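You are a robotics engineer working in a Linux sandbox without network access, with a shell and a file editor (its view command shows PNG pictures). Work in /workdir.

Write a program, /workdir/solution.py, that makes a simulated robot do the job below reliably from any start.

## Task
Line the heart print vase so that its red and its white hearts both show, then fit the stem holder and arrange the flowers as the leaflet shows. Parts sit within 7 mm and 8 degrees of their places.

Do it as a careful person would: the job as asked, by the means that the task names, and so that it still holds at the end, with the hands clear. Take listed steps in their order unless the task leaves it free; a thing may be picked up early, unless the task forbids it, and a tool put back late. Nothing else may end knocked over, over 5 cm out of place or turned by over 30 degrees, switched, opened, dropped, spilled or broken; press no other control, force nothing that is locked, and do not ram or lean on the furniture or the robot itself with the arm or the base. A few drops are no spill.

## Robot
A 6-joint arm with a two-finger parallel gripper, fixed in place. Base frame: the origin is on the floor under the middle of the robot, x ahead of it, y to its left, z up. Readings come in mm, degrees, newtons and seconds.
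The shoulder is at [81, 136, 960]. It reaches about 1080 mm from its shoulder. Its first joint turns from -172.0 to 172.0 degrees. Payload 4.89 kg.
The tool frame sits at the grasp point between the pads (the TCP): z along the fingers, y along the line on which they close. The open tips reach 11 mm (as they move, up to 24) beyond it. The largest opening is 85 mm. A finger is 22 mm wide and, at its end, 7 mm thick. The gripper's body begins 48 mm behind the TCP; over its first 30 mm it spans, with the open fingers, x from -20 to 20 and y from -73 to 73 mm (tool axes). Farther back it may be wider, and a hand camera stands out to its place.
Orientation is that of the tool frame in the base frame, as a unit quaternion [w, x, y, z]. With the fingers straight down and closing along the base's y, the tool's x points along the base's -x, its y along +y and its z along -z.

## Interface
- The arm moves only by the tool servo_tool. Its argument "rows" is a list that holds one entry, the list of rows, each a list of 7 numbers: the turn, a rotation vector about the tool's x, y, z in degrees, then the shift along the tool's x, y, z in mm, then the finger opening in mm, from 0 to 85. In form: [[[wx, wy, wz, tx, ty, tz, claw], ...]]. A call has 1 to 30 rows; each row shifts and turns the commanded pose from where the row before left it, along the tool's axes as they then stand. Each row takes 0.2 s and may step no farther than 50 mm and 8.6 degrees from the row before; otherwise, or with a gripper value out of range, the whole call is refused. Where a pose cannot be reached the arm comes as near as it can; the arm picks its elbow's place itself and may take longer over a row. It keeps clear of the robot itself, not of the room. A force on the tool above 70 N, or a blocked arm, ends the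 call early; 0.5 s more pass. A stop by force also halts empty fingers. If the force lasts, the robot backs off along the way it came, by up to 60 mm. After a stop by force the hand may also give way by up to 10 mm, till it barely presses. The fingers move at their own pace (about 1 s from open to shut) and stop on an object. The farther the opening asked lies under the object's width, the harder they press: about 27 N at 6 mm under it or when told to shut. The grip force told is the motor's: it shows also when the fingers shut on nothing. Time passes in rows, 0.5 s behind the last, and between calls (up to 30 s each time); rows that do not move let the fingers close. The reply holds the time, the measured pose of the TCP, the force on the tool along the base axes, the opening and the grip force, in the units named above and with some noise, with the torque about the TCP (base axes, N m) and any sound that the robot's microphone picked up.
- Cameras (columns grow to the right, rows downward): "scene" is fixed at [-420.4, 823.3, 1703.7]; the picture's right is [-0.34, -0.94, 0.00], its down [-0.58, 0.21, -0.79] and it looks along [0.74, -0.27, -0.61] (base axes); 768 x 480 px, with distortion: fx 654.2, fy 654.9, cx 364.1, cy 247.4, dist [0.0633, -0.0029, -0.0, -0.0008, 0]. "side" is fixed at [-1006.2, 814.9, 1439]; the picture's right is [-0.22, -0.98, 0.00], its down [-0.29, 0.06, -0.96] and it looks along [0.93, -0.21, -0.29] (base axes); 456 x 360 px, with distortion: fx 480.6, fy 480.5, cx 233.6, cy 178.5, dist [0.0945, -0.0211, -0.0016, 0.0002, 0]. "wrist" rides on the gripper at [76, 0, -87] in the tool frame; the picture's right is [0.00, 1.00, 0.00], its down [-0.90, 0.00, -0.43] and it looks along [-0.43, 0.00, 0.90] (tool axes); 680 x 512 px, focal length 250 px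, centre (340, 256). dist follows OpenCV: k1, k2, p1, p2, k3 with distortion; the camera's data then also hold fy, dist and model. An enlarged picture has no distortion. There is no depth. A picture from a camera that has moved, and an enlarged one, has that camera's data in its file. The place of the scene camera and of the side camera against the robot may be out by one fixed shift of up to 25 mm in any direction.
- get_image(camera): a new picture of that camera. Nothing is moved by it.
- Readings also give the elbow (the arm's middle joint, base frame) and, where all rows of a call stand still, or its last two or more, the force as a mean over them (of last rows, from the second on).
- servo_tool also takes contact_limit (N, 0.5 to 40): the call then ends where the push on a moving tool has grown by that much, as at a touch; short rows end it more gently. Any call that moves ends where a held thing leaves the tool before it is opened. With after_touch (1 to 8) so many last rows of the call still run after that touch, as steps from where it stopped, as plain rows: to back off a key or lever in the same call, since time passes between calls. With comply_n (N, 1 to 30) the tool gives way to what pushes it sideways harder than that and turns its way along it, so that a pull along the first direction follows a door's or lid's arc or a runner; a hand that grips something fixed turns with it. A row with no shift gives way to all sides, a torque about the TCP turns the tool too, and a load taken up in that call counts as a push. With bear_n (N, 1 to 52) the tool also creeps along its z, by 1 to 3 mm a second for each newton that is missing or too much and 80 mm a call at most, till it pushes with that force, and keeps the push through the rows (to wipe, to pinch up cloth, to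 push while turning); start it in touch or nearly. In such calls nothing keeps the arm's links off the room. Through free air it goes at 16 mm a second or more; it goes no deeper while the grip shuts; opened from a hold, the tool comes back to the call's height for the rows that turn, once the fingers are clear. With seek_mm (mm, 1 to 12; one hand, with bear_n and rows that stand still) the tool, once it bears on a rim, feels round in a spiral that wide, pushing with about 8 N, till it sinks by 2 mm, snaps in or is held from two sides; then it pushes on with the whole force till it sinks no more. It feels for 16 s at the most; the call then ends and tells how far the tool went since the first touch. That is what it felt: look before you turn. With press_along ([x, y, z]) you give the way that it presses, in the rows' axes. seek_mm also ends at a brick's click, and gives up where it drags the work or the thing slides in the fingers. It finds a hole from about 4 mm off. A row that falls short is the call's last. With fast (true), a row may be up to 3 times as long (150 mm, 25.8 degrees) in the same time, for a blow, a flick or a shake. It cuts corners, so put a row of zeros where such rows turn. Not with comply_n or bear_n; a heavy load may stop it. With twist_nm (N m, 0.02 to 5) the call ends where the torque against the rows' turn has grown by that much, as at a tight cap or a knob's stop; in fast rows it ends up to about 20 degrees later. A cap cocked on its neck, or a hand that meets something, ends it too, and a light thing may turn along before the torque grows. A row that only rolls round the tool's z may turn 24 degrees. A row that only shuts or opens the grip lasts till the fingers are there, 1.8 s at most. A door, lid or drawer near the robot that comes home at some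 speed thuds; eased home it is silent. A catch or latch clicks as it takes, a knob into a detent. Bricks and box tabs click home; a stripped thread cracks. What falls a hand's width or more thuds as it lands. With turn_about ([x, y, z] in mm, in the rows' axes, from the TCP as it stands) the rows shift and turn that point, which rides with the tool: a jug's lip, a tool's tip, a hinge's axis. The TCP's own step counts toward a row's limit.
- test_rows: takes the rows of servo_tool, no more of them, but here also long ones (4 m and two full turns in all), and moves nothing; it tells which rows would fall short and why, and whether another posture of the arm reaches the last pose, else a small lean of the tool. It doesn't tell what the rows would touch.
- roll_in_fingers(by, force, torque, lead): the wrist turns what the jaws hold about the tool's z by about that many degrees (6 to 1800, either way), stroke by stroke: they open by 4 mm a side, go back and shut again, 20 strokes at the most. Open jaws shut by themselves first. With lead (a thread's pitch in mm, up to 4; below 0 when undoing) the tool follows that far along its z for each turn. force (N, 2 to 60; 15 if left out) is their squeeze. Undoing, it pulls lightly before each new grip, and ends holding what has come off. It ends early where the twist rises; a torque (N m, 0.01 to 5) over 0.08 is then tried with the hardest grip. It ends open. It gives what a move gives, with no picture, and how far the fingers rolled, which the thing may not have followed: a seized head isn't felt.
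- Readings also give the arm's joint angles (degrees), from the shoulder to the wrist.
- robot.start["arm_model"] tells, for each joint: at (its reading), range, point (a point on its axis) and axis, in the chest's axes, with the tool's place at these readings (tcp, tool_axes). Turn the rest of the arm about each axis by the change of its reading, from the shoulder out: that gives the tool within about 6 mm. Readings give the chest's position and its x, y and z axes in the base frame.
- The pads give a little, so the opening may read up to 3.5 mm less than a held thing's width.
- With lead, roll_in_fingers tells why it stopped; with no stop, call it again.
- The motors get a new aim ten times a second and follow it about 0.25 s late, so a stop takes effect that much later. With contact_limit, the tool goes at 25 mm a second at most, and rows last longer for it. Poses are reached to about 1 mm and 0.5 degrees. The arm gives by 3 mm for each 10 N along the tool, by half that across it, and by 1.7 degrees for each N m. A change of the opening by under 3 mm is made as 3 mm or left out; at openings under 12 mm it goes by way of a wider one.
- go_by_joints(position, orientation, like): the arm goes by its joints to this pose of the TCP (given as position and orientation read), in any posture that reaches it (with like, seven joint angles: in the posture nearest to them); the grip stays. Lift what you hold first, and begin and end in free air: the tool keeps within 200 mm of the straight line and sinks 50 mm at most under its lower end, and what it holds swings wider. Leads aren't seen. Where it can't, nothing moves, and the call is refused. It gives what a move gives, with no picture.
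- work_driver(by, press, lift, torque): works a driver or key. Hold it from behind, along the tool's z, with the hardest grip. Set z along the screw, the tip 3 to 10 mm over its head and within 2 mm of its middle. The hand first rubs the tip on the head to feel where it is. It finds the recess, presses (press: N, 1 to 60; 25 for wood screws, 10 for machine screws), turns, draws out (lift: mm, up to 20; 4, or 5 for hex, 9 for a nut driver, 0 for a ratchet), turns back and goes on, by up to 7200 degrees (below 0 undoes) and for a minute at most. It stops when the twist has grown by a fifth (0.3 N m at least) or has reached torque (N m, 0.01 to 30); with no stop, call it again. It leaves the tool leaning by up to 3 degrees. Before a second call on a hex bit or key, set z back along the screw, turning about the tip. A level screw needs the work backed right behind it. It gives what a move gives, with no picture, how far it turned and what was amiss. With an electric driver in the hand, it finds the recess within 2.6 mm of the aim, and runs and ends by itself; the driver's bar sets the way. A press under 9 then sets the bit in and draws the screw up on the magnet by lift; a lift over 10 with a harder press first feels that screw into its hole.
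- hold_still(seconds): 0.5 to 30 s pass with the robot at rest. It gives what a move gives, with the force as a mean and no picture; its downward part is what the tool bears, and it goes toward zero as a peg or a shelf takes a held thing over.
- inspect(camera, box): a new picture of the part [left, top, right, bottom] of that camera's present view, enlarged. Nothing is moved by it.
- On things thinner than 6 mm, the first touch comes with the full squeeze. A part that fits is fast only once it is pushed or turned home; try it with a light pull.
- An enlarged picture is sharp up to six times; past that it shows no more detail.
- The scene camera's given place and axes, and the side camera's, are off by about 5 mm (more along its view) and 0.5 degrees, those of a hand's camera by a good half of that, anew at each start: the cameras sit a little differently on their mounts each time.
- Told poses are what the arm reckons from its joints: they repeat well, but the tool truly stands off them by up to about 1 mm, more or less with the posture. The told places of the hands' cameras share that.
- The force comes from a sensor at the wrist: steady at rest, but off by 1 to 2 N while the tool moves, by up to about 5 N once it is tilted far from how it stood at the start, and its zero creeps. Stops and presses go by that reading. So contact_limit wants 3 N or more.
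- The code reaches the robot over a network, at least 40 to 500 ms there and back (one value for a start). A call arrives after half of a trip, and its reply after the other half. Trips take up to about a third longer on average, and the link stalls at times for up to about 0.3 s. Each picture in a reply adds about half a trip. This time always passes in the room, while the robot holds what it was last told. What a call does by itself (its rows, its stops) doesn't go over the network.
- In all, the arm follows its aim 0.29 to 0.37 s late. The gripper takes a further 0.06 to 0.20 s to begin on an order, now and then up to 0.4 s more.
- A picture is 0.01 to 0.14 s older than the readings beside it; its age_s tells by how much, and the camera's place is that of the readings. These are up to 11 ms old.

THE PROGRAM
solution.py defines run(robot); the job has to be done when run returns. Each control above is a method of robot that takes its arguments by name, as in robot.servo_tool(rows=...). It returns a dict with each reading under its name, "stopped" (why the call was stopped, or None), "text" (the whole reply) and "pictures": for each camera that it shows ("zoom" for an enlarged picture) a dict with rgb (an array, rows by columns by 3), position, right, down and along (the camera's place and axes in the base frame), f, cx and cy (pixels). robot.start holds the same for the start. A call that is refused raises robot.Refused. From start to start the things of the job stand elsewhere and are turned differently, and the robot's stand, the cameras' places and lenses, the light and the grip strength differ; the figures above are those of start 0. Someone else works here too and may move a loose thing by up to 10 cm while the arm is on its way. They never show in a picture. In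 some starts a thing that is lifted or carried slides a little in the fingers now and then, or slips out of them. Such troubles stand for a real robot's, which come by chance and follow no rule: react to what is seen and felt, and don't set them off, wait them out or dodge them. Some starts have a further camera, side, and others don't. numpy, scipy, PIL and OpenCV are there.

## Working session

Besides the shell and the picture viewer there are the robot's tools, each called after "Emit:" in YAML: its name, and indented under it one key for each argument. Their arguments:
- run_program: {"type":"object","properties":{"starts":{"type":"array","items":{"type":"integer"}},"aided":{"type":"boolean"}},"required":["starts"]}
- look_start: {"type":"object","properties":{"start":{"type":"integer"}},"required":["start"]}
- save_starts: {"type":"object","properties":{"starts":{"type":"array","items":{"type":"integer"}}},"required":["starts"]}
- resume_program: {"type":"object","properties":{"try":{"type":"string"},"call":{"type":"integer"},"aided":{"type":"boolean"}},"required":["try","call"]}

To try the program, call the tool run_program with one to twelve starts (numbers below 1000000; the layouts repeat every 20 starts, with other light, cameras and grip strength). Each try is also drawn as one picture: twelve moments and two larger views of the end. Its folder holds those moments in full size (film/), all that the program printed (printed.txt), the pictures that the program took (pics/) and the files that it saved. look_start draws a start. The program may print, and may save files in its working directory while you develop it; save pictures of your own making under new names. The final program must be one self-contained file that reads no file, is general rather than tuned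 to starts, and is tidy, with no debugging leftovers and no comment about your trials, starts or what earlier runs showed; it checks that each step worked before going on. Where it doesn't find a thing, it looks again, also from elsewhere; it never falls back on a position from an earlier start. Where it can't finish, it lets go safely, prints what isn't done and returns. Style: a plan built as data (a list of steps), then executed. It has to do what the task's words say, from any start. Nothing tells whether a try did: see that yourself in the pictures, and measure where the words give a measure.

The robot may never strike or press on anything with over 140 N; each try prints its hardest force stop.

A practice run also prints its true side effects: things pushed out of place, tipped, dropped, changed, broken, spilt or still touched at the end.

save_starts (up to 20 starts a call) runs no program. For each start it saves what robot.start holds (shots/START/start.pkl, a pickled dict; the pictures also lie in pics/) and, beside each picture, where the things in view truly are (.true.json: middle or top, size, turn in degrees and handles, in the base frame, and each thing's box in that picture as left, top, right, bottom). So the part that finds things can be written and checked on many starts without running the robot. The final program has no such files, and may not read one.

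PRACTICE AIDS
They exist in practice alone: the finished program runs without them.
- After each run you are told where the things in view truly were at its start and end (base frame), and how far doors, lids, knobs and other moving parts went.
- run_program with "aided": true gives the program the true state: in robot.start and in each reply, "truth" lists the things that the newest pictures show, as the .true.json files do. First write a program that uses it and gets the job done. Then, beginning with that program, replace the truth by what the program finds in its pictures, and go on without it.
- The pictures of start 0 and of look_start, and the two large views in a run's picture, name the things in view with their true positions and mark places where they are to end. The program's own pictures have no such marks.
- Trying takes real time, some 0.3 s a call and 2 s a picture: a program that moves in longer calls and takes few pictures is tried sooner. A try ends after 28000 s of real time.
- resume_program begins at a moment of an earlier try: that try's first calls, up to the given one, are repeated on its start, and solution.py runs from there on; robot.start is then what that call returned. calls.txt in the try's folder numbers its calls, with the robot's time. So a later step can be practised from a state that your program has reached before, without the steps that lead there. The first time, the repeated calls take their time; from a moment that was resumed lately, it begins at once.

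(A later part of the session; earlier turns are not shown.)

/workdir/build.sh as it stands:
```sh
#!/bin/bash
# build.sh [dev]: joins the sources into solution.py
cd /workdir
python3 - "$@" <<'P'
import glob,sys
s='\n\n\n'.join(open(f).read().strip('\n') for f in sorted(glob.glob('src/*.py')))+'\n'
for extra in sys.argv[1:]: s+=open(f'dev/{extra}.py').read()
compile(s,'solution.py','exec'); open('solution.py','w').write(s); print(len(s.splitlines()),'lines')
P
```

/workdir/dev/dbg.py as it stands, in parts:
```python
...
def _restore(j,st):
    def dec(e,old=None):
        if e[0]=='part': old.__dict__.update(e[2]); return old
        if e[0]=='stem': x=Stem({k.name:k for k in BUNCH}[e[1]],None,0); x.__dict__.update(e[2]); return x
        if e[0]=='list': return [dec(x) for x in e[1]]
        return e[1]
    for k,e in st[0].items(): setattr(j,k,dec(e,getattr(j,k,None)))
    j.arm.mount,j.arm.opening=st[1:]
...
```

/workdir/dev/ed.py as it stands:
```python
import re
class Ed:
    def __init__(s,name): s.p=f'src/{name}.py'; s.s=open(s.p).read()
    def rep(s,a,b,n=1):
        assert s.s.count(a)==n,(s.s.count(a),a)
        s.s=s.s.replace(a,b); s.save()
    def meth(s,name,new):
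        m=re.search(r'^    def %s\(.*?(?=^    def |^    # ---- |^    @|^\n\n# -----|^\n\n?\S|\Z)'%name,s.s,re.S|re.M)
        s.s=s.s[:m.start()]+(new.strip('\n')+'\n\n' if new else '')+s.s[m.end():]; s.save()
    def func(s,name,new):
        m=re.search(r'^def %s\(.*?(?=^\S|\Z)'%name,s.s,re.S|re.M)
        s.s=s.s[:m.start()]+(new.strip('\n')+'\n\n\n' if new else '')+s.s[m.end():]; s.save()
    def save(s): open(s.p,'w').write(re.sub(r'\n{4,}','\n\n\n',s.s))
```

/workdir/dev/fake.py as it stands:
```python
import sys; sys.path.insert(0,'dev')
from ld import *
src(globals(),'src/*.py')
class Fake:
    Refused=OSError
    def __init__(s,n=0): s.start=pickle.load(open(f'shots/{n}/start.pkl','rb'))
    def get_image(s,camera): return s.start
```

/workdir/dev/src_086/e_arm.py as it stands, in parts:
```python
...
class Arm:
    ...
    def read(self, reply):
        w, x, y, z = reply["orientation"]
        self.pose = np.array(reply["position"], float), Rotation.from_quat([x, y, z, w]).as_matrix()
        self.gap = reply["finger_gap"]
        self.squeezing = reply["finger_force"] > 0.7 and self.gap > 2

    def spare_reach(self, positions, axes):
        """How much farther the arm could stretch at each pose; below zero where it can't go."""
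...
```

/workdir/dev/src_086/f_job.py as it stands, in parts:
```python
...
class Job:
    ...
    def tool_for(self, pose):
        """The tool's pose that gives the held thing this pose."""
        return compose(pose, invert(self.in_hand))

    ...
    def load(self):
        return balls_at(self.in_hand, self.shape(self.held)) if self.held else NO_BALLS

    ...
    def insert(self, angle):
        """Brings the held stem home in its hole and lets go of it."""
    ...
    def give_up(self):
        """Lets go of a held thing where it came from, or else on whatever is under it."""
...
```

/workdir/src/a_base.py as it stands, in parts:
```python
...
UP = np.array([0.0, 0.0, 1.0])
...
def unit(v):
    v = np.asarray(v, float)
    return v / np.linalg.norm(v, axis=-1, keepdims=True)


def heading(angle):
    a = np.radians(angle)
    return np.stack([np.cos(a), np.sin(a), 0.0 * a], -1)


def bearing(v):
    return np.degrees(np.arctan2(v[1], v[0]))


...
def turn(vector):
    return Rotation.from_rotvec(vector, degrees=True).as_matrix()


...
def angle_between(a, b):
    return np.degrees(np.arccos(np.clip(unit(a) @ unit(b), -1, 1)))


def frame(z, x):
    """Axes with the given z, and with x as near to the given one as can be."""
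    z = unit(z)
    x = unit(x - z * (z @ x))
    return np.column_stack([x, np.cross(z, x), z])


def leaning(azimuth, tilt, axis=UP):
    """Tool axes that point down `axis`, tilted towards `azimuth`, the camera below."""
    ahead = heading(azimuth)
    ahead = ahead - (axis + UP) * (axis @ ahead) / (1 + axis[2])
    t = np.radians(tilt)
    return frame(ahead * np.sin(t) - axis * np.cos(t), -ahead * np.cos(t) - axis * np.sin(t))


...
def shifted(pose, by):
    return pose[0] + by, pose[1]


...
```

```bash
cd /workdir && cat resume.sh; python3 - <<'P'
st=open('runs/079_start171/state2.pkl','rb').read()
open('dev/x_give.py','w').write(f'''
def _give(j):
    _restore(j,_pk.loads({st!r}))
    j.held=j.holder; j.arm.opening=14
    j.in_hand=np.array([-2.2,0.2,28.1]),frame(unit([18.8,0,-54.1]),np.array([0,1.,0]))
    print(j.holder.pose[0]); j.give_up(); print('held',j.held)
PLAN=[('give',_give,())]
''')
P
./build.sh dbg x_give
```

```text
#!/bin/bash
# resume.sh RUN STEP : builds a dev solution that goes on from that step
cd /workdir
python3 - "$@" <<'P'
import sys,glob
d=glob.glob(f'runs/{sys.argv[1]}*')[0]; k=int(sys.argv[2])
open('dev/res.py','w').write(f"_RESUME[0]={open(f'{d}/state{k}.pkl','rb').read()!r}\nPLAN=PLAN[{k}:]\n")
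print(d,[l for l in open(d+'/log.txt') if l.startswith(f'=== step {k} ')][0])
P
./build.sh dbg res
1966 lines
```

Emit:
resume_program:
  try: "079_start171"
  call: 503
  aided: true

```text
start 171: the program ran to its end; ended at 700 s after 5 calls; force stops 0; side effects: none; picture: runs/088_start171/film.png
truly, at the start (base frame, mm): heart print vase middle [517.0, 645.0, 833.0], turned 43.0 degrees; pink card liner middle [401.0, 827.0, 831.0], turned -37.0 degrees; stem holder middle [337.0, 742.0, 796.0], turned -37.0 degrees; heart pick middle [675.0, 549.0, 864.0], turned -30.0 degrees; red rose middle [608.0, 587.0, 847.0], turned -30.0 degrees; white rosebud middle [548.0, 478.0, 831.0], turned -30.0 degrees; red rose middle [739.0, 513.0, 847.0], turned -30.0 degrees; pink rosebud middle [611.0, 442.0, 831.0], turned -30.0 degrees; red rose middle [577.0, 533.0, 848.0], turned -30.0 degrees; white rosebud middle [677.0, 405.0, 831.0], turned -30.0 degrees; red rose middle [707.0, 457.0, 848.0], turned -30.0 degrees; pink rosebud middle [642.0, 495.0, 831.0], turned -30.0 degrees
truly, at the end (base frame, mm): heart print vase middle [517.0, 644.0, 833.0], turned 40.0 degrees; pink card liner middle [518.0, 643.0, 835.0], turned -43.0 degrees; stem holder middle [608.0, 482.0, 911.0], turned -115.0 degrees; heart pick middle [675.0, 549.0, 864.0], turned -30.0 degrees; red rose middle [608.0, 586.0, 847.0], turned -30.0 degrees; white rosebud middle [548.0, 478.0, 831.0], turned -30.0 degrees; red rose middle [738.0, 512.0, 847.0], turned -30.0 degrees; pink rosebud middle [612.0, 440.0, 830.0], turned -29.0 degrees; red rose middle [577.0, 535.0, 847.0], turned -32.0 degrees; white rosebud middle [677.0, 404.0, 830.0], turned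 -30.0 degrees; red rose middle [707.0, 457.0, 848.0], turned -30.0 degrees; pink rosebud middle [644.0, 496.0, 830.0], turned -29.0 degrees; stem block middle [642.0, 495.0, 780.0], turned -30.0 degrees; leaflet middle [771.0, 700.0, 893.0], turned -45.0 degrees
[336.7 742.5 803.4]
held None
All done.
```

```bash
cd /workdir && sed 's/  */ /g' runs/088_start171/log.txt | cut -c1-150; python3 - <<'P'
import sys; sys.path.insert(0,'dev')
from fake import *
j=Job(Fake()); j.held=j.holder
j.in_hand=np.array([-2.2,0.2,28.1]),frame(unit([18.8,0,-54.1]),np.array([0,1.,0]))
st=pickle.load(open('runs/079_start171/state2.pkl','rb'))
home=st[0]['holder'][2]['pose']; print(home)
for _ in range(10):
    t=j.tool_for(shifted(home,50*UP)); print(t[1][:,2],t[1][:,0],j.arm.spare_reach(*t))
    home = home[0], turn(5 * np.cross(heading(bearing(home[0])), UP)) @ home[1]
P
```

```text
 1 get_image 
 2 693.9 feel<give_up 30 [601.5 471.9 968. ] F [0.6 0.5 0. ] g 21.3 42.6 
 3 695.8 feel<give_up 30 [601.5 471.8 953.5] F [ 1.1 0.3 -0.7] g 21.3 43.1 stopped in row 6: the force on the tool changed by as much as was aske 
 4 697.6 grip<let_go<give_up 3 [601.5 471.8 953.7] F [ 1.2 0.5 -0.1] g 35.1 0.1 
 5 699.5 let_go<give_up 5 [ 601.5 471.5 1013.9] F [1.1 0.4 0. ] g 35.1 0.1 
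(array([336.67, 742.47, 803.38]), array([[ 0.79,  0.61,  0.  ],
       [-0.61,  0.79, -0.  ],
       [-0.  , -0.  ,  1.  ]]))
[ 0.2   0.26 -0.94] [0.58 0.75 0.33] -100.0
[ 0.23  0.34 -0.91] [0.56 0.72 0.41] -100.0
[ 0.26  0.41 -0.87] [0.55 0.68 0.48] -100.0
[ 0.29  0.47 -0.83] [0.53 0.64 0.55] -100.0
[ 0.32  0.54 -0.78] [0.51 0.6  0.62] -100.0
[ 0.35  0.6  -0.72] [0.48 0.54 0.69] -100.0
[ 0.37  0.65 -0.66] [0.46 0.49 0.74] -100.0
[ 0.4   0.7  -0.59] [0.43 0.43 0.8 ] -100.0
[ 0.42  0.75 -0.52] [0.4  0.36 0.84] -100.0
[ 0.43  0.78 -0.44] [0.37 0.29 0.88] -100.0
```

```bash
cd /workdir && python3 - <<'P'
import sys; sys.path.insert(0,'dev')
from ed import Ed
f=Ed('f_job')
f.rep('''        if not self.held:
            return
        home = self.held.pose
        for _ in range(10):     # what has swung in the fingers may have to be set down aslant
            if self.arm.spare_reach(*self.tool_for(shifted(home, 50 * UP))) < 5:
                home = home[0], turn(5 * np.cross(heading(bearing(home[0])), UP)) @ home[1]
''','''        def awkwardness(pose):      # what has swung in the fingers may have to land aslant
            return (self.arm.spare_reach(*self.tool_for(shifted(pose, 50 * UP))) < 0,
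                    angle_between(pose[1][:, 2], axes[:, 2]))

        if not self.held:
            return
        spot, axes = self.held.pose
        aslant = [leaning(bearing(spot), lean) @ self.in_hand[1] for lean in range(0, 50, 5)]
        home = min(((spot, turned) for turned in (axes, *aslant)), key=awkwardness)
''')
P
sed -i 's/np.array(\[0,1.,0\])/np.array([0,-1.,0])/' dev/x_give.py; ./build.sh dbg x_give
```

```text
1969 lines
```

Emit:
resume_program:
  try: "079_start171"
  call: 503
  aided: true

```text
start 171: the program ran to its end; ended at 699 s after 5 calls; force stops 0; side effects: none; picture: runs/089_start171/film.png
truly, at the start (base frame, mm): heart print vase middle [517.0, 645.0, 833.0], turned 43.0 degrees; pink card liner middle [401.0, 827.0, 831.0], turned -37.0 degrees; stem holder middle [337.0, 742.0, 796.0], turned -37.0 degrees; heart pick middle [675.0, 549.0, 864.0], turned -30.0 degrees; red rose middle [608.0, 587.0, 847.0], turned -30.0 degrees; white rosebud middle [548.0, 478.0, 831.0], turned -30.0 degrees; red rose middle [739.0, 513.0, 847.0], turned -30.0 degrees; pink rosebud middle [611.0, 442.0, 831.0], turned -30.0 degrees; red rose middle [577.0, 533.0, 848.0], turned -30.0 degrees; white rosebud middle [677.0, 405.0, 831.0], turned -30.0 degrees; red rose middle [707.0, 457.0, 848.0], turned -30.0 degrees; pink rosebud middle [642.0, 495.0, 831.0], turned -30.0 degrees
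truly, at the end (base frame, mm): heart print vase middle [517.0, 644.0, 833.0], turned 40.0 degrees; pink card liner middle [518.0, 643.0, 835.0], turned -43.0 degrees; stem holder middle [336.0, 743.0, 796.0], turned -119.0 degrees; heart pick middle [675.0, 549.0, 864.0], turned -30.0 degrees; red rose middle [608.0, 587.0, 847.0], turned -30.0 degrees; white rosebud middle [548.0, 478.0, 831.0], turned -30.0 degrees; red rose middle [739.0, 513.0, 847.0], turned -30.0 degrees; pink rosebud middle [611.0, 442.0, 831.0], turned -30.0 degrees; red rose middle [577.0, 533.0, 848.0], turned -30.0 degrees; white rosebud middle [677.0, 405.0, 831.0], turned -30.0 degrees; red rose middle [707.0, 457.0, 848.0], turned -30.0 degrees; pink rosebud middle [642.0, 495.0, 831.0], turned -30.0 degrees; red card liner middle [237.0, 816.0, 831.0], turned -37.0 degrees; liner board middle [319.0, 821.0, 764.0], turned -37.0 degrees; white card liner middle [302.0, 902.0, 831.0], turned -37.0 degrees; teaspoon middle [605.0, 951.0, 767.0], turned 47.0 degrees
[336.7 742.5 803.4]
held None
All done.
```

```bash
cd /workdir && ./build.sh && python3 /tmp/unused.py; awk 'length>100' solution.py | wc -l; grep -n -i "truth\|open(\|pickle\|debug\|start [0-9]" solution.py; rm -rf dev/src_090; cp -r src dev/src_090; cp solution.py dev/solution_090.py.txt
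```

```text
1878 lines
unused ['_', '__init__', 'run']
vase_edges {'pose', 'view'}
shadows frame x
shadows __init__ x
shadows __init__ y
shadows ring_sum y
shadows ring_sum x
shadows unpack x
shadows residuals x
shadows hand_boxes y
shadows block_balls x
shadows block_balls y
shadows stem_balls x
shadows read x
shadows read y
0
```

Emit:
run_program:
  starts: [179,180,181,182,183,184,185,186,187,188,189,190]

```text
start 179: the program ran to its end; ended at 422 s after 275 calls; force stops 0; side effects: none; picture: runs/090_start179/film.png
truly, at the start (base frame, mm): heart print vase middle [503.0, 702.0, 833.0], turned 71.0 degrees; pink card liner middle [422.0, 839.0, 831.0], turned -44.0 degrees; stem holder middle [349.0, 762.0, 796.0], turned -44.0 degrees; heart pick middle [680.0, 538.0, 864.0], turned -42.0 degrees; red rose middle [622.0, 588.0, 847.0], turned -42.0 degrees; white rosebud middle [541.0, 494.0, 831.0], turned -42.0 degrees; red rose middle [735.0, 488.0, 847.0], turned -42.0 degrees; pink rosebud middle [596.0, 446.0, 831.0], turned -42.0 degrees; red rose middle [582.0, 542.0, 848.0], turned -42.0 degrees; white rosebud middle [652.0, 396.0, 831.0], turned -42.0 degrees; red rose middle [693.0, 441.0, 848.0], turned -42.0 degrees; pink rosebud middle [636.0, 491.0, 831.0], turned -42.0 degrees
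truly, at the end (base frame, mm): heart print vase middle [503.0, 702.0, 833.0], turned 71.0 degrees; pink card liner middle [503.0, 701.0, 836.0], turned -51.0 degrees; stem holder middle [503.0, 701.0, 903.0], turned -35.0 degrees; heart pick middle [504.0, 699.0, 994.0], turned -35.0 degrees; red rose middle [466.0, 725.0, 960.0], turned -76.0 degrees; white rosebud middle [541.0, 707.0, 944.0], turned 52.0 degrees; red rose middle [479.0, 665.0, 960.0], turned 32.0 degrees; pink rosebud middle [498.0, 739.0, 944.0], turned -82.0 degrees; red rose middle [528.0, 737.0, 960.0], turned -11.0 degrees; white rosebud middle [466.0, 694.0, 944.0], turned -66.0 degrees; red rose middle [538.0, 675.0, 960.0], turned 17.0 degrees; pink rosebud middle [510.0, 664.0, 944.0], turned 35.0 degrees
truly, parts that move: butterfly box flap turns from 0 (shut) to 95 (open) degrees: -0 at the start, -0 to -0 on the way, -0 at the end; easel strut turns from 0 (shut) to 45 (open) degrees: 45.2 at the start, 45.2 to 45.2 on the way, 45.2 at the end
All done.

start 180: the program ran to its end; ended at 475 s after 268 calls; force stops 0; side effects: none; picture: runs/090_start180/film.png
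truly, at the start (base frame, mm): heart print vase middle [543.0, 657.0, 833.0], turned 38.0 degrees; pink card liner middle [411.0, 837.0, 831.0], turned -41.0 degrees; stem holder middle [341.0, 757.0, 796.0], turned -41.0 degrees; heart pick middle [683.0, 542.0, 864.0], turned -40.0 degrees; red rose middle [624.0, 590.0, 847.0], turned -40.0 degrees; white rosebud middle [545.0, 494.0, 831.0], turned -40.0 degrees; red rose middle [740.0, 494.0, 847.0], turned -40.0 degrees; pink rosebud middle [602.0, 447.0, 831.0], turned -40.0 degrees; red rose middle [585.0, 543.0, 848.0], turned -40.0 degrees; white rosebud middle [660.0, 399.0, 831.0], turned -40.0 degrees; red rose middle [699.0, 446.0, 848.0], turned -40.0 degrees; pink rosebud middle [641.0, 494.0, 831.0], turned -40.0 degrees
truly, at the end (base frame, mm): heart print vase middle [543.0, 657.0, 833.0], turned 38.0 degrees; pink card liner middle [543.0, 656.0, 835.0], turned -103.0 degrees; stem holder middle [543.0, 656.0, 903.0], turned -38.0 degrees; heart pick middle [543.0, 659.0, 994.0], turned -38.0 degrees; red rose middle [507.0, 682.0, 960.0], turned -136.0 degrees; white rosebud middle [580.0, 662.0, 944.0], turned 43.0 degrees; red rose middle [515.0, 623.0, 960.0], turned -72.0 degrees; pink rosebud middle [539.0, 695.0, 944.0], turned -99.0 degrees; red rose middle [569.0, 691.0, 960.0], turned -32.0 degrees; white rosebud middle [505.0, 651.0, 944.0], turned -54.0 degrees; red rose middle [576.0, 629.0, 960.0], turned 17.0 degrees; pink rosebud middle [546.0, 618.0, 944.0], turned 24.0 degrees
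truly, parts that move: butterfly box flap turns from 0 (shut) to 95 (open) degrees: -0 at the start, -0 to -0 on the way, -0 at the end; easel strut turns from 0 (shut) to 45 (open) degrees: 45.2 at the start, 45.2 to 45.2 on the way, 45.2 at the end
Trying to line the vase with the pink liner: the pink liner is not where it was.
All done.

start 181: the program ran to its end; ended at 488 s after 276 calls; force stops 0; side effects: none; picture: runs/090_start181/film.png
truly, at the start (base frame, mm): heart print vase middle [534.0, 692.0, 833.0], turned 30.0 degrees; pink card liner middle [403.0, 818.0, 831.0], turned -45.0 degrees; stem holder middle [329.0, 743.0, 796.0], turned -45.0 degrees; heart pick middle [709.0, 531.0, 864.0], turned -60.0 degrees; red rose middle [670.0, 597.0, 848.0], turned -60.0 degrees; white rosebud middle [563.0, 533.0, 831.0], turned -60.0 degrees; red rose middle [745.0, 466.0, 848.0], turned -60.0 degrees; pink rosebud middle [600.0, 470.0, 831.0], turned -60.0 degrees; red rose middle [617.0, 566.0, 848.0], turned -60.0 degrees; white rosebud middle [638.0, 405.0, 831.0], turned -60.0 degrees; red rose middle [691.0, 435.0, 848.0], turned -60.0 degrees; pink rosebud middle [653.0, 500.0, 831.0], turned -60.0 degrees
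truly, at the end (base frame, mm): heart print vase middle [534.0, 692.0, 833.0], turned 30.0 degrees; pink card liner middle [535.0, 692.0, 836.0], turned -55.0 degrees; stem holder middle [535.0, 692.0, 903.0], turned -37.0 degrees; heart pick middle [536.0, 689.0, 994.0], turned -37.0 degrees; red rose middle [510.0, 656.0, 960.0], turned -21.0 degrees; white rosebud middle [497.0, 686.0, 944.0], turned -66.0 degrees; red rose middle [499.0, 717.0, 960.0], turned -81.0 degrees; pink rosebud middle [531.0, 730.0, 944.0], turned -107.0 degrees; red rose middle [571.0, 667.0, 960.0], turned -30.0 degrees; white rosebud middle [573.0, 696.0, 944.0], turned 48.0 degrees; red rose middle [561.0, 727.0, 960.0], turned -24.0 degrees; pink rosebud middle [540.0, 654.0, 944.0], turned -97.0 degrees
truly, parts that move: butterfly box flap turns from 0 (shut) to 95 (open) degrees: -0 at the start, -0 to -0 on the way, -0 at the end; easel strut turns from 0 (shut) to 45 (open) degrees: 45.2 at the start, 45.2 to 45.2 on the way, 45.2 at the end
All done.

start 182: the program ran to its end; ended at 454 s after 249 calls; force stops 0; side effects: none; picture: runs/090_start182/film.png
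truly, at the start (base frame, mm): heart print vase middle [485.0, 709.0, 833.0], turned 29.0 degrees; pink card liner middle [396.0, 821.0, 831.0], turned -42.0 degrees; stem holder middle [325.0, 742.0, 796.0], turned -42.0 degrees; heart pick middle [707.0, 539.0, 864.0], turned -48.0 degrees; red rose middle [655.0, 595.0, 847.0], turned -48.0 degrees; white rosebud middle [564.0, 511.0, 831.0], turned -48.0 degrees; red rose middle [756.0, 484.0, 847.0], turned -48.0 degrees; pink rosebud middle [613.0, 457.0, 831.0], turned -48.0 degrees; red rose middle [609.0, 554.0, 848.0], turned -48.0 degrees; white rosebud middle [663.0, 401.0, 831.0], turned -48.0 degrees; red rose middle [709.0, 441.0, 848.0], turned -48.0 degrees; pink rosebud middle [658.0, 497.0, 831.0], turned -48.0 degrees
truly, at the end (base frame, mm): heart print vase middle [485.0, 709.0, 833.0], turned 29.0 degrees; pink card liner middle [486.0, 709.0, 835.0], turned -71.0 degrees; stem holder middle [485.0, 709.0, 903.0], turned -34.0 degrees; heart pick middle [485.0, 706.0, 994.0], turned -34.0 degrees; red rose middle [448.0, 732.0, 960.0], turned -77.0 degrees; white rosebud middle [523.0, 715.0, 944.0], turned 49.0 degrees; red rose middle [460.0, 673.0, 960.0], turned -72.0 degrees; pink rosebud middle [479.0, 747.0, 944.0], turned -89.0 degrees; red rose middle [509.0, 746.0, 960.0], turned -18.0 degrees; white rosebud middle [448.0, 700.0, 944.0], turned -45.0 degrees; red rose middle [521.0, 683.0, 960.0], turned 13.0 degrees; pink rosebud middle [492.0, 671.0, 944.0], turned 34.0 degrees
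truly, parts that move: butterfly box flap turns from 0 (shut) to 95 (open) degrees: -0 at the start, -0 to -0 on the way, -0 at the end; easel strut turns from 0 (shut) to 45 (open) degrees: 45.2 at the start, 45.2 to 45.2 on the way, 45.2 at the end
All done.

start 183: the program ran to its end; ended at 456 s after 293 calls; force stops 0; side effects: none; picture: runs/090_start183/film.png
truly, at the start (base frame, mm): heart print vase middle [560.0, 692.0, 833.0], turned 44.0 degrees; pink card liner middle [424.0, 788.0, 831.0], turned -49.0 degrees; stem holder middle [344.0, 719.0, 796.0], turned -49.0 degrees; heart pick middle [680.0, 545.0, 864.0], turned -46.0 degrees; red rose middle [625.0, 599.0, 847.0], turned -46.0 degrees; white rosebud middle [537.0, 511.0, 831.0], turned -46.0 degrees; red rose middle [731.0, 492.0, 847.0], turned -46.0 degrees; pink rosebud middle [589.0, 459.0, 830.0], turned -46.0 degrees; red rose middle [582.0, 556.0, 848.0], turned -46.0 degrees; white rosebud middle [641.0, 405.0, 831.0], turned -46.0 degrees; red rose middle [685.0, 447.0, 848.0], turned -46.0 degrees; pink rosebud middle [632.0, 501.0, 831.0], turned -46.0 degrees
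truly, at the end (base frame, mm): heart print vase middle [560.0, 692.0, 833.0], turned 44.0 degrees; pink card liner middle [560.0, 692.0, 836.0], turned -51.0 degrees; stem holder middle [561.0, 692.0, 903.0], turned -40.0 degrees; heart pick middle [560.0, 695.0, 994.0], turned -40.0 degrees; red rose middle [527.0, 719.0, 960.0], turned -140.0 degrees; white rosebud middle [600.0, 694.0, 944.0], turned 20.0 degrees; red rose middle [534.0, 658.0, 960.0], turned 18.0 degrees; pink rosebud middle [556.0, 730.0, 944.0], turned -101.0 degrees; red rose middle [589.0, 725.0, 960.0], turned -56.0 degrees; white rosebud middle [523.0, 690.0, 944.0], turned -65.0 degrees; red rose middle [594.0, 663.0, 960.0], turned 6.0 degrees; pink rosebud middle [566.0, 654.0, 944.0], turned 31.0 degrees
truly, parts that move: butterfly box flap turns from 0 (shut) to 95 (open) degrees: -0 at the start, -0 to -0 on the way, -0 at the end
All done.

start 184: the program ran to its end; ended at 426 s after 261 calls; force stops 0; side effects: none; picture: runs/090_start184/film.png
truly, at the start (base frame, mm): heart print vase middle [479.0, 668.0, 833.0], turned 56.0 degrees; pink card liner middle [383.0, 839.0, 831.0], turned -44.0 degrees; stem holder middle [309.0, 763.0, 796.0], turned -44.0 degrees; heart pick middle [704.0, 527.0, 864.0], turned -54.0 degrees; red rose middle [658.0, 588.0, 847.0], turned -54.0 degrees; white rosebud middle [559.0, 514.0, 831.0], turned -54.0 degrees; red rose middle [747.0, 467.0, 847.0], turned -54.0 degrees; pink rosebud middle [603.0, 454.0, 830.0], turned -54.0 degrees; red rose middle [609.0, 552.0, 848.0], turned -54.0 degrees; white rosebud middle [647.0, 393.0, 830.0], turned -54.0 degrees; red rose middle [696.0, 430.0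, 848.0], turned -54.0 degrees; pink rosebud middle [652.0, 491.0, 831.0], turned -54.0 degrees; stem block middle [653.0, 491.0, 780.0], turned -54.0 degrees
truly, at the end (base frame, mm): heart print vase middle [479.0, 668.0, 833.0], turned 56.0 degrees; pink card liner middle [479.0, 668.0, 836.0], turned -46.0 degrees; stem holder middle [479.0, 667.0, 903.0], turned -36.0 degrees; heart pick middle [480.0, 664.0, 994.0], turned -36.0 degrees; red rose middle [452.0, 632.0, 960.0], turned -82.0 degrees; white rosebud middle [441.0, 660.0, 944.0], turned -48.0 degrees; red rose middle [443.0, 691.0, 960.0], turned -78.0 degrees; pink rosebud middle [471.0, 705.0, 944.0], turned -124.0 degrees; red rose middle [514.0, 640.0, 960.0], turned 14.0 degrees; white rosebud middle [517.0, 672.0, 944.0], turned 50.0 degrees; red rose middle [505.0, 702.0, 960.0], turned -46.0 degrees; pink rosebud middle [484.0, 629.0, 944.0], turned -83.0 degrees
truly, parts that move: butterfly box flap turns from 0 (shut) to 95 (open) degrees: -0 at the start, -0 to -0 on the way, -0 at the end; easel strut turns from 0 (shut) to 45 (open) degrees: 45.2 at the start, 45.2 to 45.2 on the way, 45.2 at the end
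All done.

start 185: the program ran to its end; ended at 382 s after 263 calls; force stops 0; side effects: none; picture: runs/090_start185/film.png
truly, at the start (base frame, mm): heart print vase middle [533.0, 653.0, 833.0], turned 39.0 degrees; pink card liner middle [416.0, 848.0, 831.0], turned -38.0 degrees; stem holder middle [350.0, 765.0, 796.0], turned -38.0 degrees; heart pick middle [703.0, 546.0, 864.0], turned -40.0 degrees; red rose middle [644.0, 594.0, 847.0], turned -40.0 degrees; white rosebud middle [565.0, 498.0, 831.0], turned -40.0 degrees; red rose middle [760.0, 498.0, 847.0], turned -40.0 degrees; pink rosebud middle [622.0, 451.0, 830.0], turned -40.0 degrees; red rose middle [605.0, 548.0, 848.0], turned -40.0 degrees; white rosebud middle [679.0, 403.0, 831.0], turned -40.0 degrees; red rose middle [718.0, 449.0, 848.0], turned -40.0 degrees; pink rosebud middle [661.0, 498.0, 831.0], turned -40.0 degrees
truly, at the end (base frame, mm): heart print vase middle [533.0, 653.0, 833.0], turned 39.0 degrees; pink card liner middle [534.0, 653.0, 835.0], turned -55.0 degrees; stem holder middle [533.0, 653.0, 903.0], turned -38.0 degrees; heart pick middle [536.0, 653.0, 994.0], turned -38.0 degrees; red rose middle [498.0, 679.0, 960.0], turned -140.0 degrees; white rosebud middle [571.0, 658.0, 944.0], turned 43.0 degrees; red rose middle [506.0, 619.0, 960.0], turned 44.0 degrees; pink rosebud middle [529.0, 691.0, 944.0], turned -99.0 degrees; red rose middle [561.0, 687.0, 960.0], turned -89.0 degrees; white rosebud middle [495.0, 649.0, 944.0], turned -51.0 degrees; red rose middle [567.0, 624.0, 960.0], turned 7.0 degrees; pink rosebud middle [537.0, 615.0, 944.0], turned 23.0 degrees
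truly, parts that move: butterfly box flap turns from 0 (shut) to 95 (open) degrees: -0 at the start, -0 to -0 on the way, -0 at the end; easel strut turns from 0 (shut) to 45 (open) degrees: 45.2 at the start, 45.2 to 45.2 on the way, 45.2 at the end
All done.

start 186: the program ran to its end; ended at 516 s after 287 calls; force stops 0; side effects: none; picture: runs/090_start186/film.png
truly, at the start (base frame, mm): heart print vase middle [537.0, 662.0, 833.0], turned 27.0 degrees; pink card liner middle [401.0, 841.0, 831.0], turned -33.0 degrees; stem holder middle [343.0, 752.0, 796.0], turned -33.0 degrees; heart pick middle [699.0, 535.0, 864.0], turned -44.0 degrees; red rose middle [643.0, 588.0, 847.0], turned -44.0 degrees; white rosebud middle [558.0, 498.0, 831.0], turned -44.0 degrees; red rose middle [751.0, 483.0, 847.0], turned -44.0 degrees; pink rosebud middle [610.0, 447.0, 831.0], turned -44.0 degrees; red rose middle [600.0, 544.0, 848.0], turned -44.0 degrees; white rosebud middle [664.0, 395.0, 831.0], turned -44.0 degrees; red rose middle [707.0, 438.0, 848.0], turned -44.0 degrees; pink rosebud middle [653.0, 490.0, 831.0], turned -44.0 degrees; red card liner middle [238.0, 817.0, 831.0], turned -33.0 degrees
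truly, at the end (base frame, mm): heart print vase middle [537.0, 663.0, 833.0], turned 27.0 degrees; pink card liner middle [538.0, 664.0, 835.0], turned -62.0 degrees; stem holder middle [537.0, 663.0, 903.0], turned -39.0 degrees; heart pick middle [534.0, 663.0, 994.0], turned -39.0 degrees; red rose middle [502.0, 689.0, 960.0], turned -126.0 degrees; white rosebud middle [575.0, 667.0, 944.0], turned 41.0 degrees; red rose middle [510.0, 629.0, 960.0], turned 26.0 degrees; pink rosebud middle [532.0, 701.0, 944.0], turned -99.0 degrees; red rose middle [565.0, 697.0, 960.0], turned -35.0 degrees; white rosebud middle [499.0, 658.0, 944.0], turned -40.0 degrees; red rose middle [570.0, 634.0, 960.0], turned 10.0 degrees; pink rosebud middle [540.0, 625.0, 944.0], turned 37.0 degrees
truly, parts that move: butterfly box flap turns from 0 (shut) to 95 (open) degrees: -0 at the start, -0 to -0 on the way, -0 at the end; easel strut turns from 0 (shut) to 45 (open) degrees: 45.2 at the start, 45.2 to 45.2 on the way, 45.2 at the end
All done.

start 187: the program ran to its end; ended at 426 s after 297 calls; force stops 0; side effects: none; picture: runs/090_start187/film.png
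truly, at the start (base frame, mm): heart print vase middle [528.0, 686.0, 833.0], turned 50.0 degrees; pink card liner middle [400.0, 814.0, 831.0], turned -48.0 degrees; stem holder middle [322.0, 743.0, 796.0], turned -48.0 degrees; heart pick middle [694.0, 522.0, 864.0], turned -57.0 degrees; red rose middle [652.0, 585.0, 847.0], turned -57.0 degrees; white rosebud middle [548.0, 516.0, 831.0], turned -57.0 degrees; red rose middle [734.0, 459.0, 847.0], turned -57.0 degrees; pink rosebud middle [589.0, 455.0, 830.0], turned -57.0 degrees; red rose middle [601.0, 552.0, 848.0], turned -57.0 degrees; white rosebud middle [630.0, 392.0, 830.0], turned -57.0 degrees; red rose middle [681.0, 425.0, 848.0], turned -57.0 degrees; pink rosebud middle [640.0, 488.0, 831.0], turned -57.0 degrees
truly, at the end (base frame, mm): heart print vase middle [528.0, 686.0, 833.0], turned 50.0 degrees; pink card liner middle [528.0, 685.0, 836.0], turned -60.0 degrees; stem holder middle [528.0, 686.0, 903.0], turned -38.0 degrees; heart pick middle [528.0, 686.0, 994.0], turned -38.0 degrees; red rose middle [499.0, 652.0, 960.0], turned -113.0 degrees; white rosebud middle [490.0, 680.0, 944.0], turned -51.0 degrees; red rose middle [492.0, 712.0, 960.0], turned -80.0 degrees; pink rosebud middle [524.0, 724.0, 944.0], turned -106.0 degrees; red rose middle [561.0, 658.0, 960.0], turned -10.0 degrees; white rosebud middle [566.0, 690.0, 944.0], turned 47.0 degrees; red rose middle [555.0, 720.0, 960.0], turned -24.0 degrees; pink rosebud middle [531.0, 647.0, 944.0], turned -98.0 degrees
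truly, parts that move: butterfly box flap turns from 0 (shut) to 95 (open) degrees: -0 at the start, -0 to -0 on the way, -0 at the end; easel strut turns from 0 (shut) to 45 (open) degrees: 45.2 at the start, 45.2 to 45.2 on the way, 45.2 at the end
All done.

start 188: the program ran to its end; ended at 434 s after 264 calls; force stops 0; side effects: none; picture: runs/090_start188/film.png
truly, at the start (base frame, mm): heart print vase middle [554.0, 676.0, 833.0], turned 59.0 degrees; pink card liner middle [421.0, 787.0, 831.0], turned -48.0 degrees; stem holder middle [343.0, 716.0, 796.0], turned -48.0 degrees; heart pick middle [705.0, 533.0, 864.0], turned -52.0 degrees; red rose middle [657.0, 592.0, 847.0], turned -52.0 degrees; white rosebud middle [560.0, 515.0, 831.0], turned -52.0 degrees; red rose middle [750.0, 475.0, 847.0], turned -52.0 degrees; pink rosebud middle [606.0, 456.0, 830.0], turned -52.0 degrees; red rose middle [609.0, 555.0, 848.0], turned -52.0 degrees; white rosebud middle [653.0, 398.0, 830.0], turned -52.0 degrees; red rose middle [700.0, 436.0, 848.0], turned -52.0 degrees; pink rosebud middle [654.0, 495.0, 831.0], turned -52.0 degrees
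truly, at the end (base frame, mm): heart print vase middle [554.0, 676.0, 833.0], turned 59.0 degrees; pink card liner middle [554.0, 675.0, 836.0], turned -56.0 degrees; stem holder middle [554.0, 676.0, 903.0], turned -38.0 degrees; heart pick middle [553.0, 678.0, 994.0], turned -38.0 degrees; red rose middle [519.0, 702.0, 960.0], turned -124.0 degrees; white rosebud middle [592.0, 680.0, 944.0], turned 44.0 degrees; red rose middle [527.0, 642.0, 960.0], turned -83.0 degrees; pink rosebud middle [549.0, 714.0, 944.0], turned -106.0 degrees; red rose middle [581.0, 710.0, 960.0], turned -54.0 degrees; white rosebud middle [516.0, 672.0, 944.0], turned -52.0 degrees; red rose middle [588.0, 648.0, 960.0], turned 4.0 degrees; pink rosebud middle [558.0, 638.0, 944.0], turned 27.0 degrees
truly, parts that move: butterfly box flap turns from 0 (shut) to 95 (open) degrees: -0 at the start, -0 to -0 on the way, -0 at the end; easel strut turns from 0 (shut) to 45 (open) degrees: 45.2 at the start, 45.2 to 45.2 on the way, 45.2 at the end
All done.

start 189: the program ran to its end; ended at 408 s after 279 calls; force stops 0; side effects: none; picture: runs/090_start189/film.png
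truly, at the start (base frame, mm): heart print vase middle [552.0, 660.0, 833.0], turned 51.0 degrees; pink card liner middle [388.0, 834.0, 831.0], turned -49.0 degrees; stem holder middle [308.0, 765.0, 796.0], turned -49.0 degrees; heart pick middle [697.0, 527.0, 864.0], turned -56.0 degrees; red rose middle [653.0, 590.0, 847.0], turned -56.0 degrees; white rosebud middle [551.0, 519.0, 831.0], turned -56.0 degrees; red rose middle [738.0, 466.0, 847.0], turned -56.0 degrees; pink rosebud middle [593.0, 458.0, 831.0], turned -56.0 degrees; red rose middle [603.0, 556.0, 848.0], turned -56.0 degrees; white rosebud middle [635.0, 397.0, 831.0], turned -56.0 degrees; red rose middle [685.0, 430.0, 848.0], turned -56.0 degrees; pink rosebud middle [643.0, 492.0, 831.0], turned -56.0 degrees
truly, at the end (base frame, mm): heart print vase middle [552.0, 660.0, 833.0], turned 51.0 degrees; pink card liner middle [552.0, 660.0, 835.0], turned -109.0 degrees; stem holder middle [553.0, 660.0, 903.0], turned -42.0 degrees; heart pick middle [550.0, 660.0, 994.0], turned -42.0 degrees; red rose middle [525.0, 626.0, 960.0], turned -54.0 degrees; white rosebud middle [515.0, 656.0, 944.0], turned -72.0 degrees; red rose middle [519.0, 687.0, 960.0], turned -87.0 degrees; pink rosebud middle [549.0, 698.0, 944.0], turned -133.0 degrees; red rose middle [586.0, 631.0, 960.0], turned -43.0 degrees; white rosebud middle [591.0, 662.0, 944.0], turned 43.0 degrees; red rose middle [581.0, 694.0, 960.0], turned -50.0 degrees; pink rosebud middle [554.0, 621.0, 944.0], turned -102.0 degrees
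truly, parts that move: butterfly box flap turns from 0 (shut) to 95 (open) degrees: -0 at the start, -0 to -0 on the way, -0 at the end; easel strut turns from 0 (shut) to 45 (open) degrees: 45.2 at the start, 45.2 to 45.2 on the way, 45.2 at the end
Trying to line the vase with the pink liner: the pink liner is not where it was.
All done.

start 190: the program ran to its end; ended at 399 s after 258 calls; force stops 0; side effects: none; picture: runs/090_start190/film.png
truly, at the start (base frame, mm): heart print vase middle [481.0, 692.0, 833.0], turned 22.0 degrees; pink card liner middle [394.0, 807.0, 831.0], turned -49.0 degrees; stem holder middle [314.0, 737.0, 796.0], turned -49.0 degrees; heart pick middle [678.0, 538.0, 864.0], turned -31.0 degrees; red rose middle [612.0, 577.0, 847.0], turned -31.0 degrees; white rosebud middle [549.0, 470.0, 831.0], turned -31.0 degrees; red rose middle [740.0, 500.0, 847.0], turned -31.0 degrees; pink rosebud middle [612.0, 433.0, 831.0], turned -31.0 degrees; red rose middle [580.0, 525.0, 848.0], turned -31.0 degrees; white rosebud middle [676.0, 394.0, 831.0], turned -31.0 degrees; red rose middle [708.0, 446.0, 848.0], turned -31.0 degrees; pink rosebud middle [643.0, 484.0, 831.0], turned -31.0 degrees
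truly, at the end (base frame, mm): heart print vase middle [481.0, 691.0, 833.0], turned 22.0 degrees; pink card liner middle [482.0, 691.0, 836.0], turned -61.0 degrees; stem holder middle [482.0, 691.0, 903.0], turned -34.0 degrees; heart pick middle [482.0, 694.0, 994.0], turned -34.0 degrees; red rose middle [445.0, 715.0, 960.0], turned -68.0 degrees; white rosebud middle [520.0, 698.0, 944.0], turned 57.0 degrees; red rose middle [458.0, 654.0, 960.0], turned 47.0 degrees; pink rosebud middle [473.0, 729.0, 944.0], turned -95.0 degrees; red rose middle [506.0, 728.0, 960.0], turned -10.0 degrees; white rosebud middle [444.0, 684.0, 944.0], turned -54.0 degrees; red rose middle [517.0, 666.0, 960.0], turned 19.0 degrees; pink rosebud middle [490.0, 654.0, 944.0], turned 25.0 degrees
truly, parts that move: butterfly box flap turns from 0 (shut) to 95 (open) degrees: -0 at the start, -0 to -0 on the way, -0 at the end; easel strut turns from 0 (shut) to 45 (open) degrees: 45.2 at the start, 45.2 to 45.2 on the way, 45.2 at the end
All done.
```

```bash
cd /workdir && cmp solution.py dev/solution_090.py.txt && echo same && python -m py_compile solution.py && wc -l solution.py && ls runs | tail -14 && ls runs/090_start190 && grep -nE "open\(|truth|pickle|imwrite|\.save\(" solution.py | head
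```

```text
same
1878 solution.py
088_start171
089_start171
090_start179
090_start180
090_start181
090_start182
090_start183
090_start184
090_start185
090_start186
090_start187
090_start188
090_start189
090_start190
calls.txt
film
film.png
pics
printed.txt
solution.py
```

View /workdir/runs/090_start190/film.png

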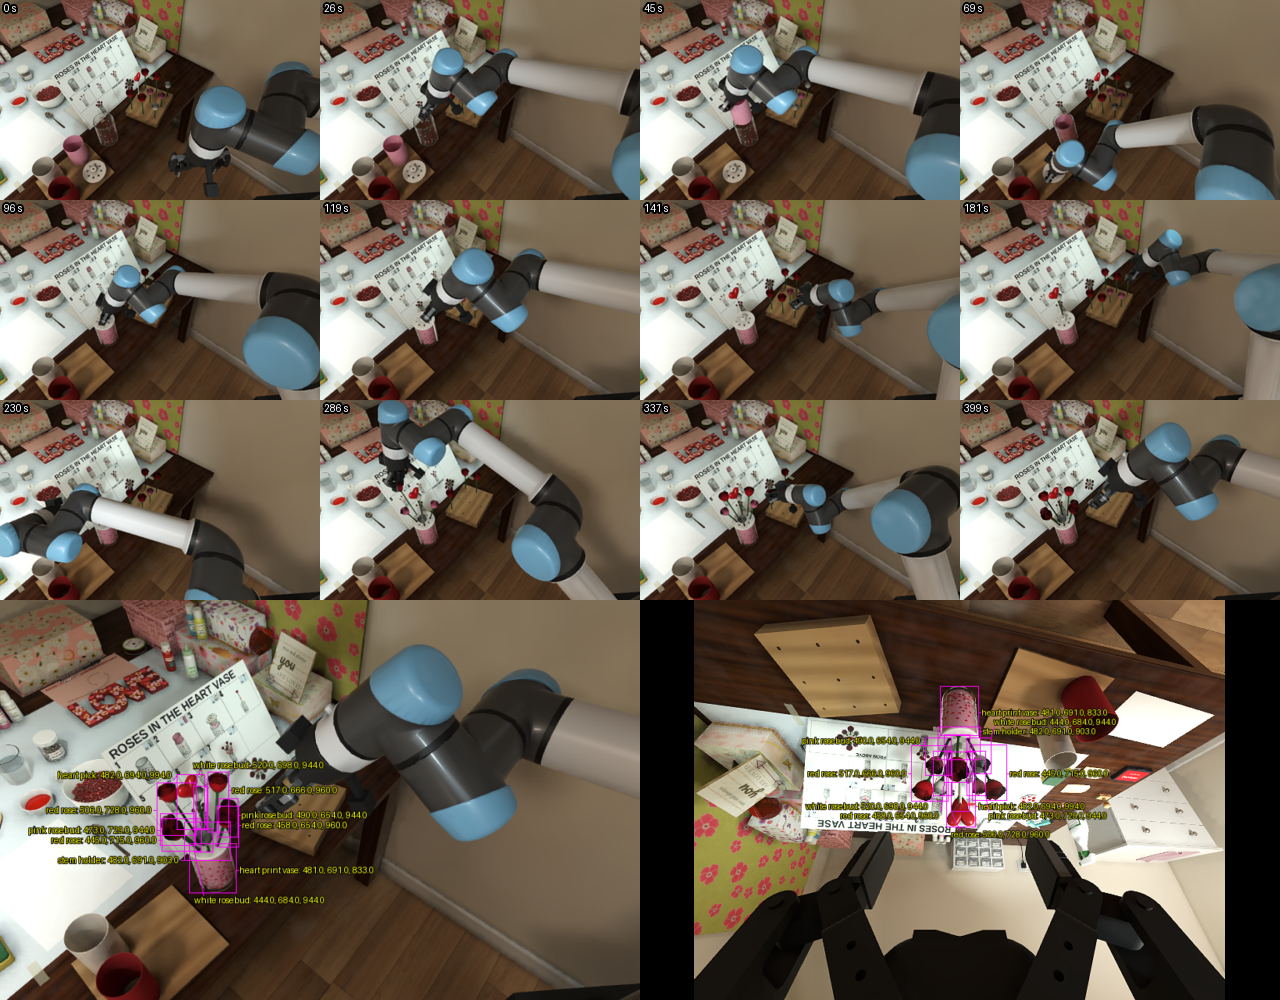

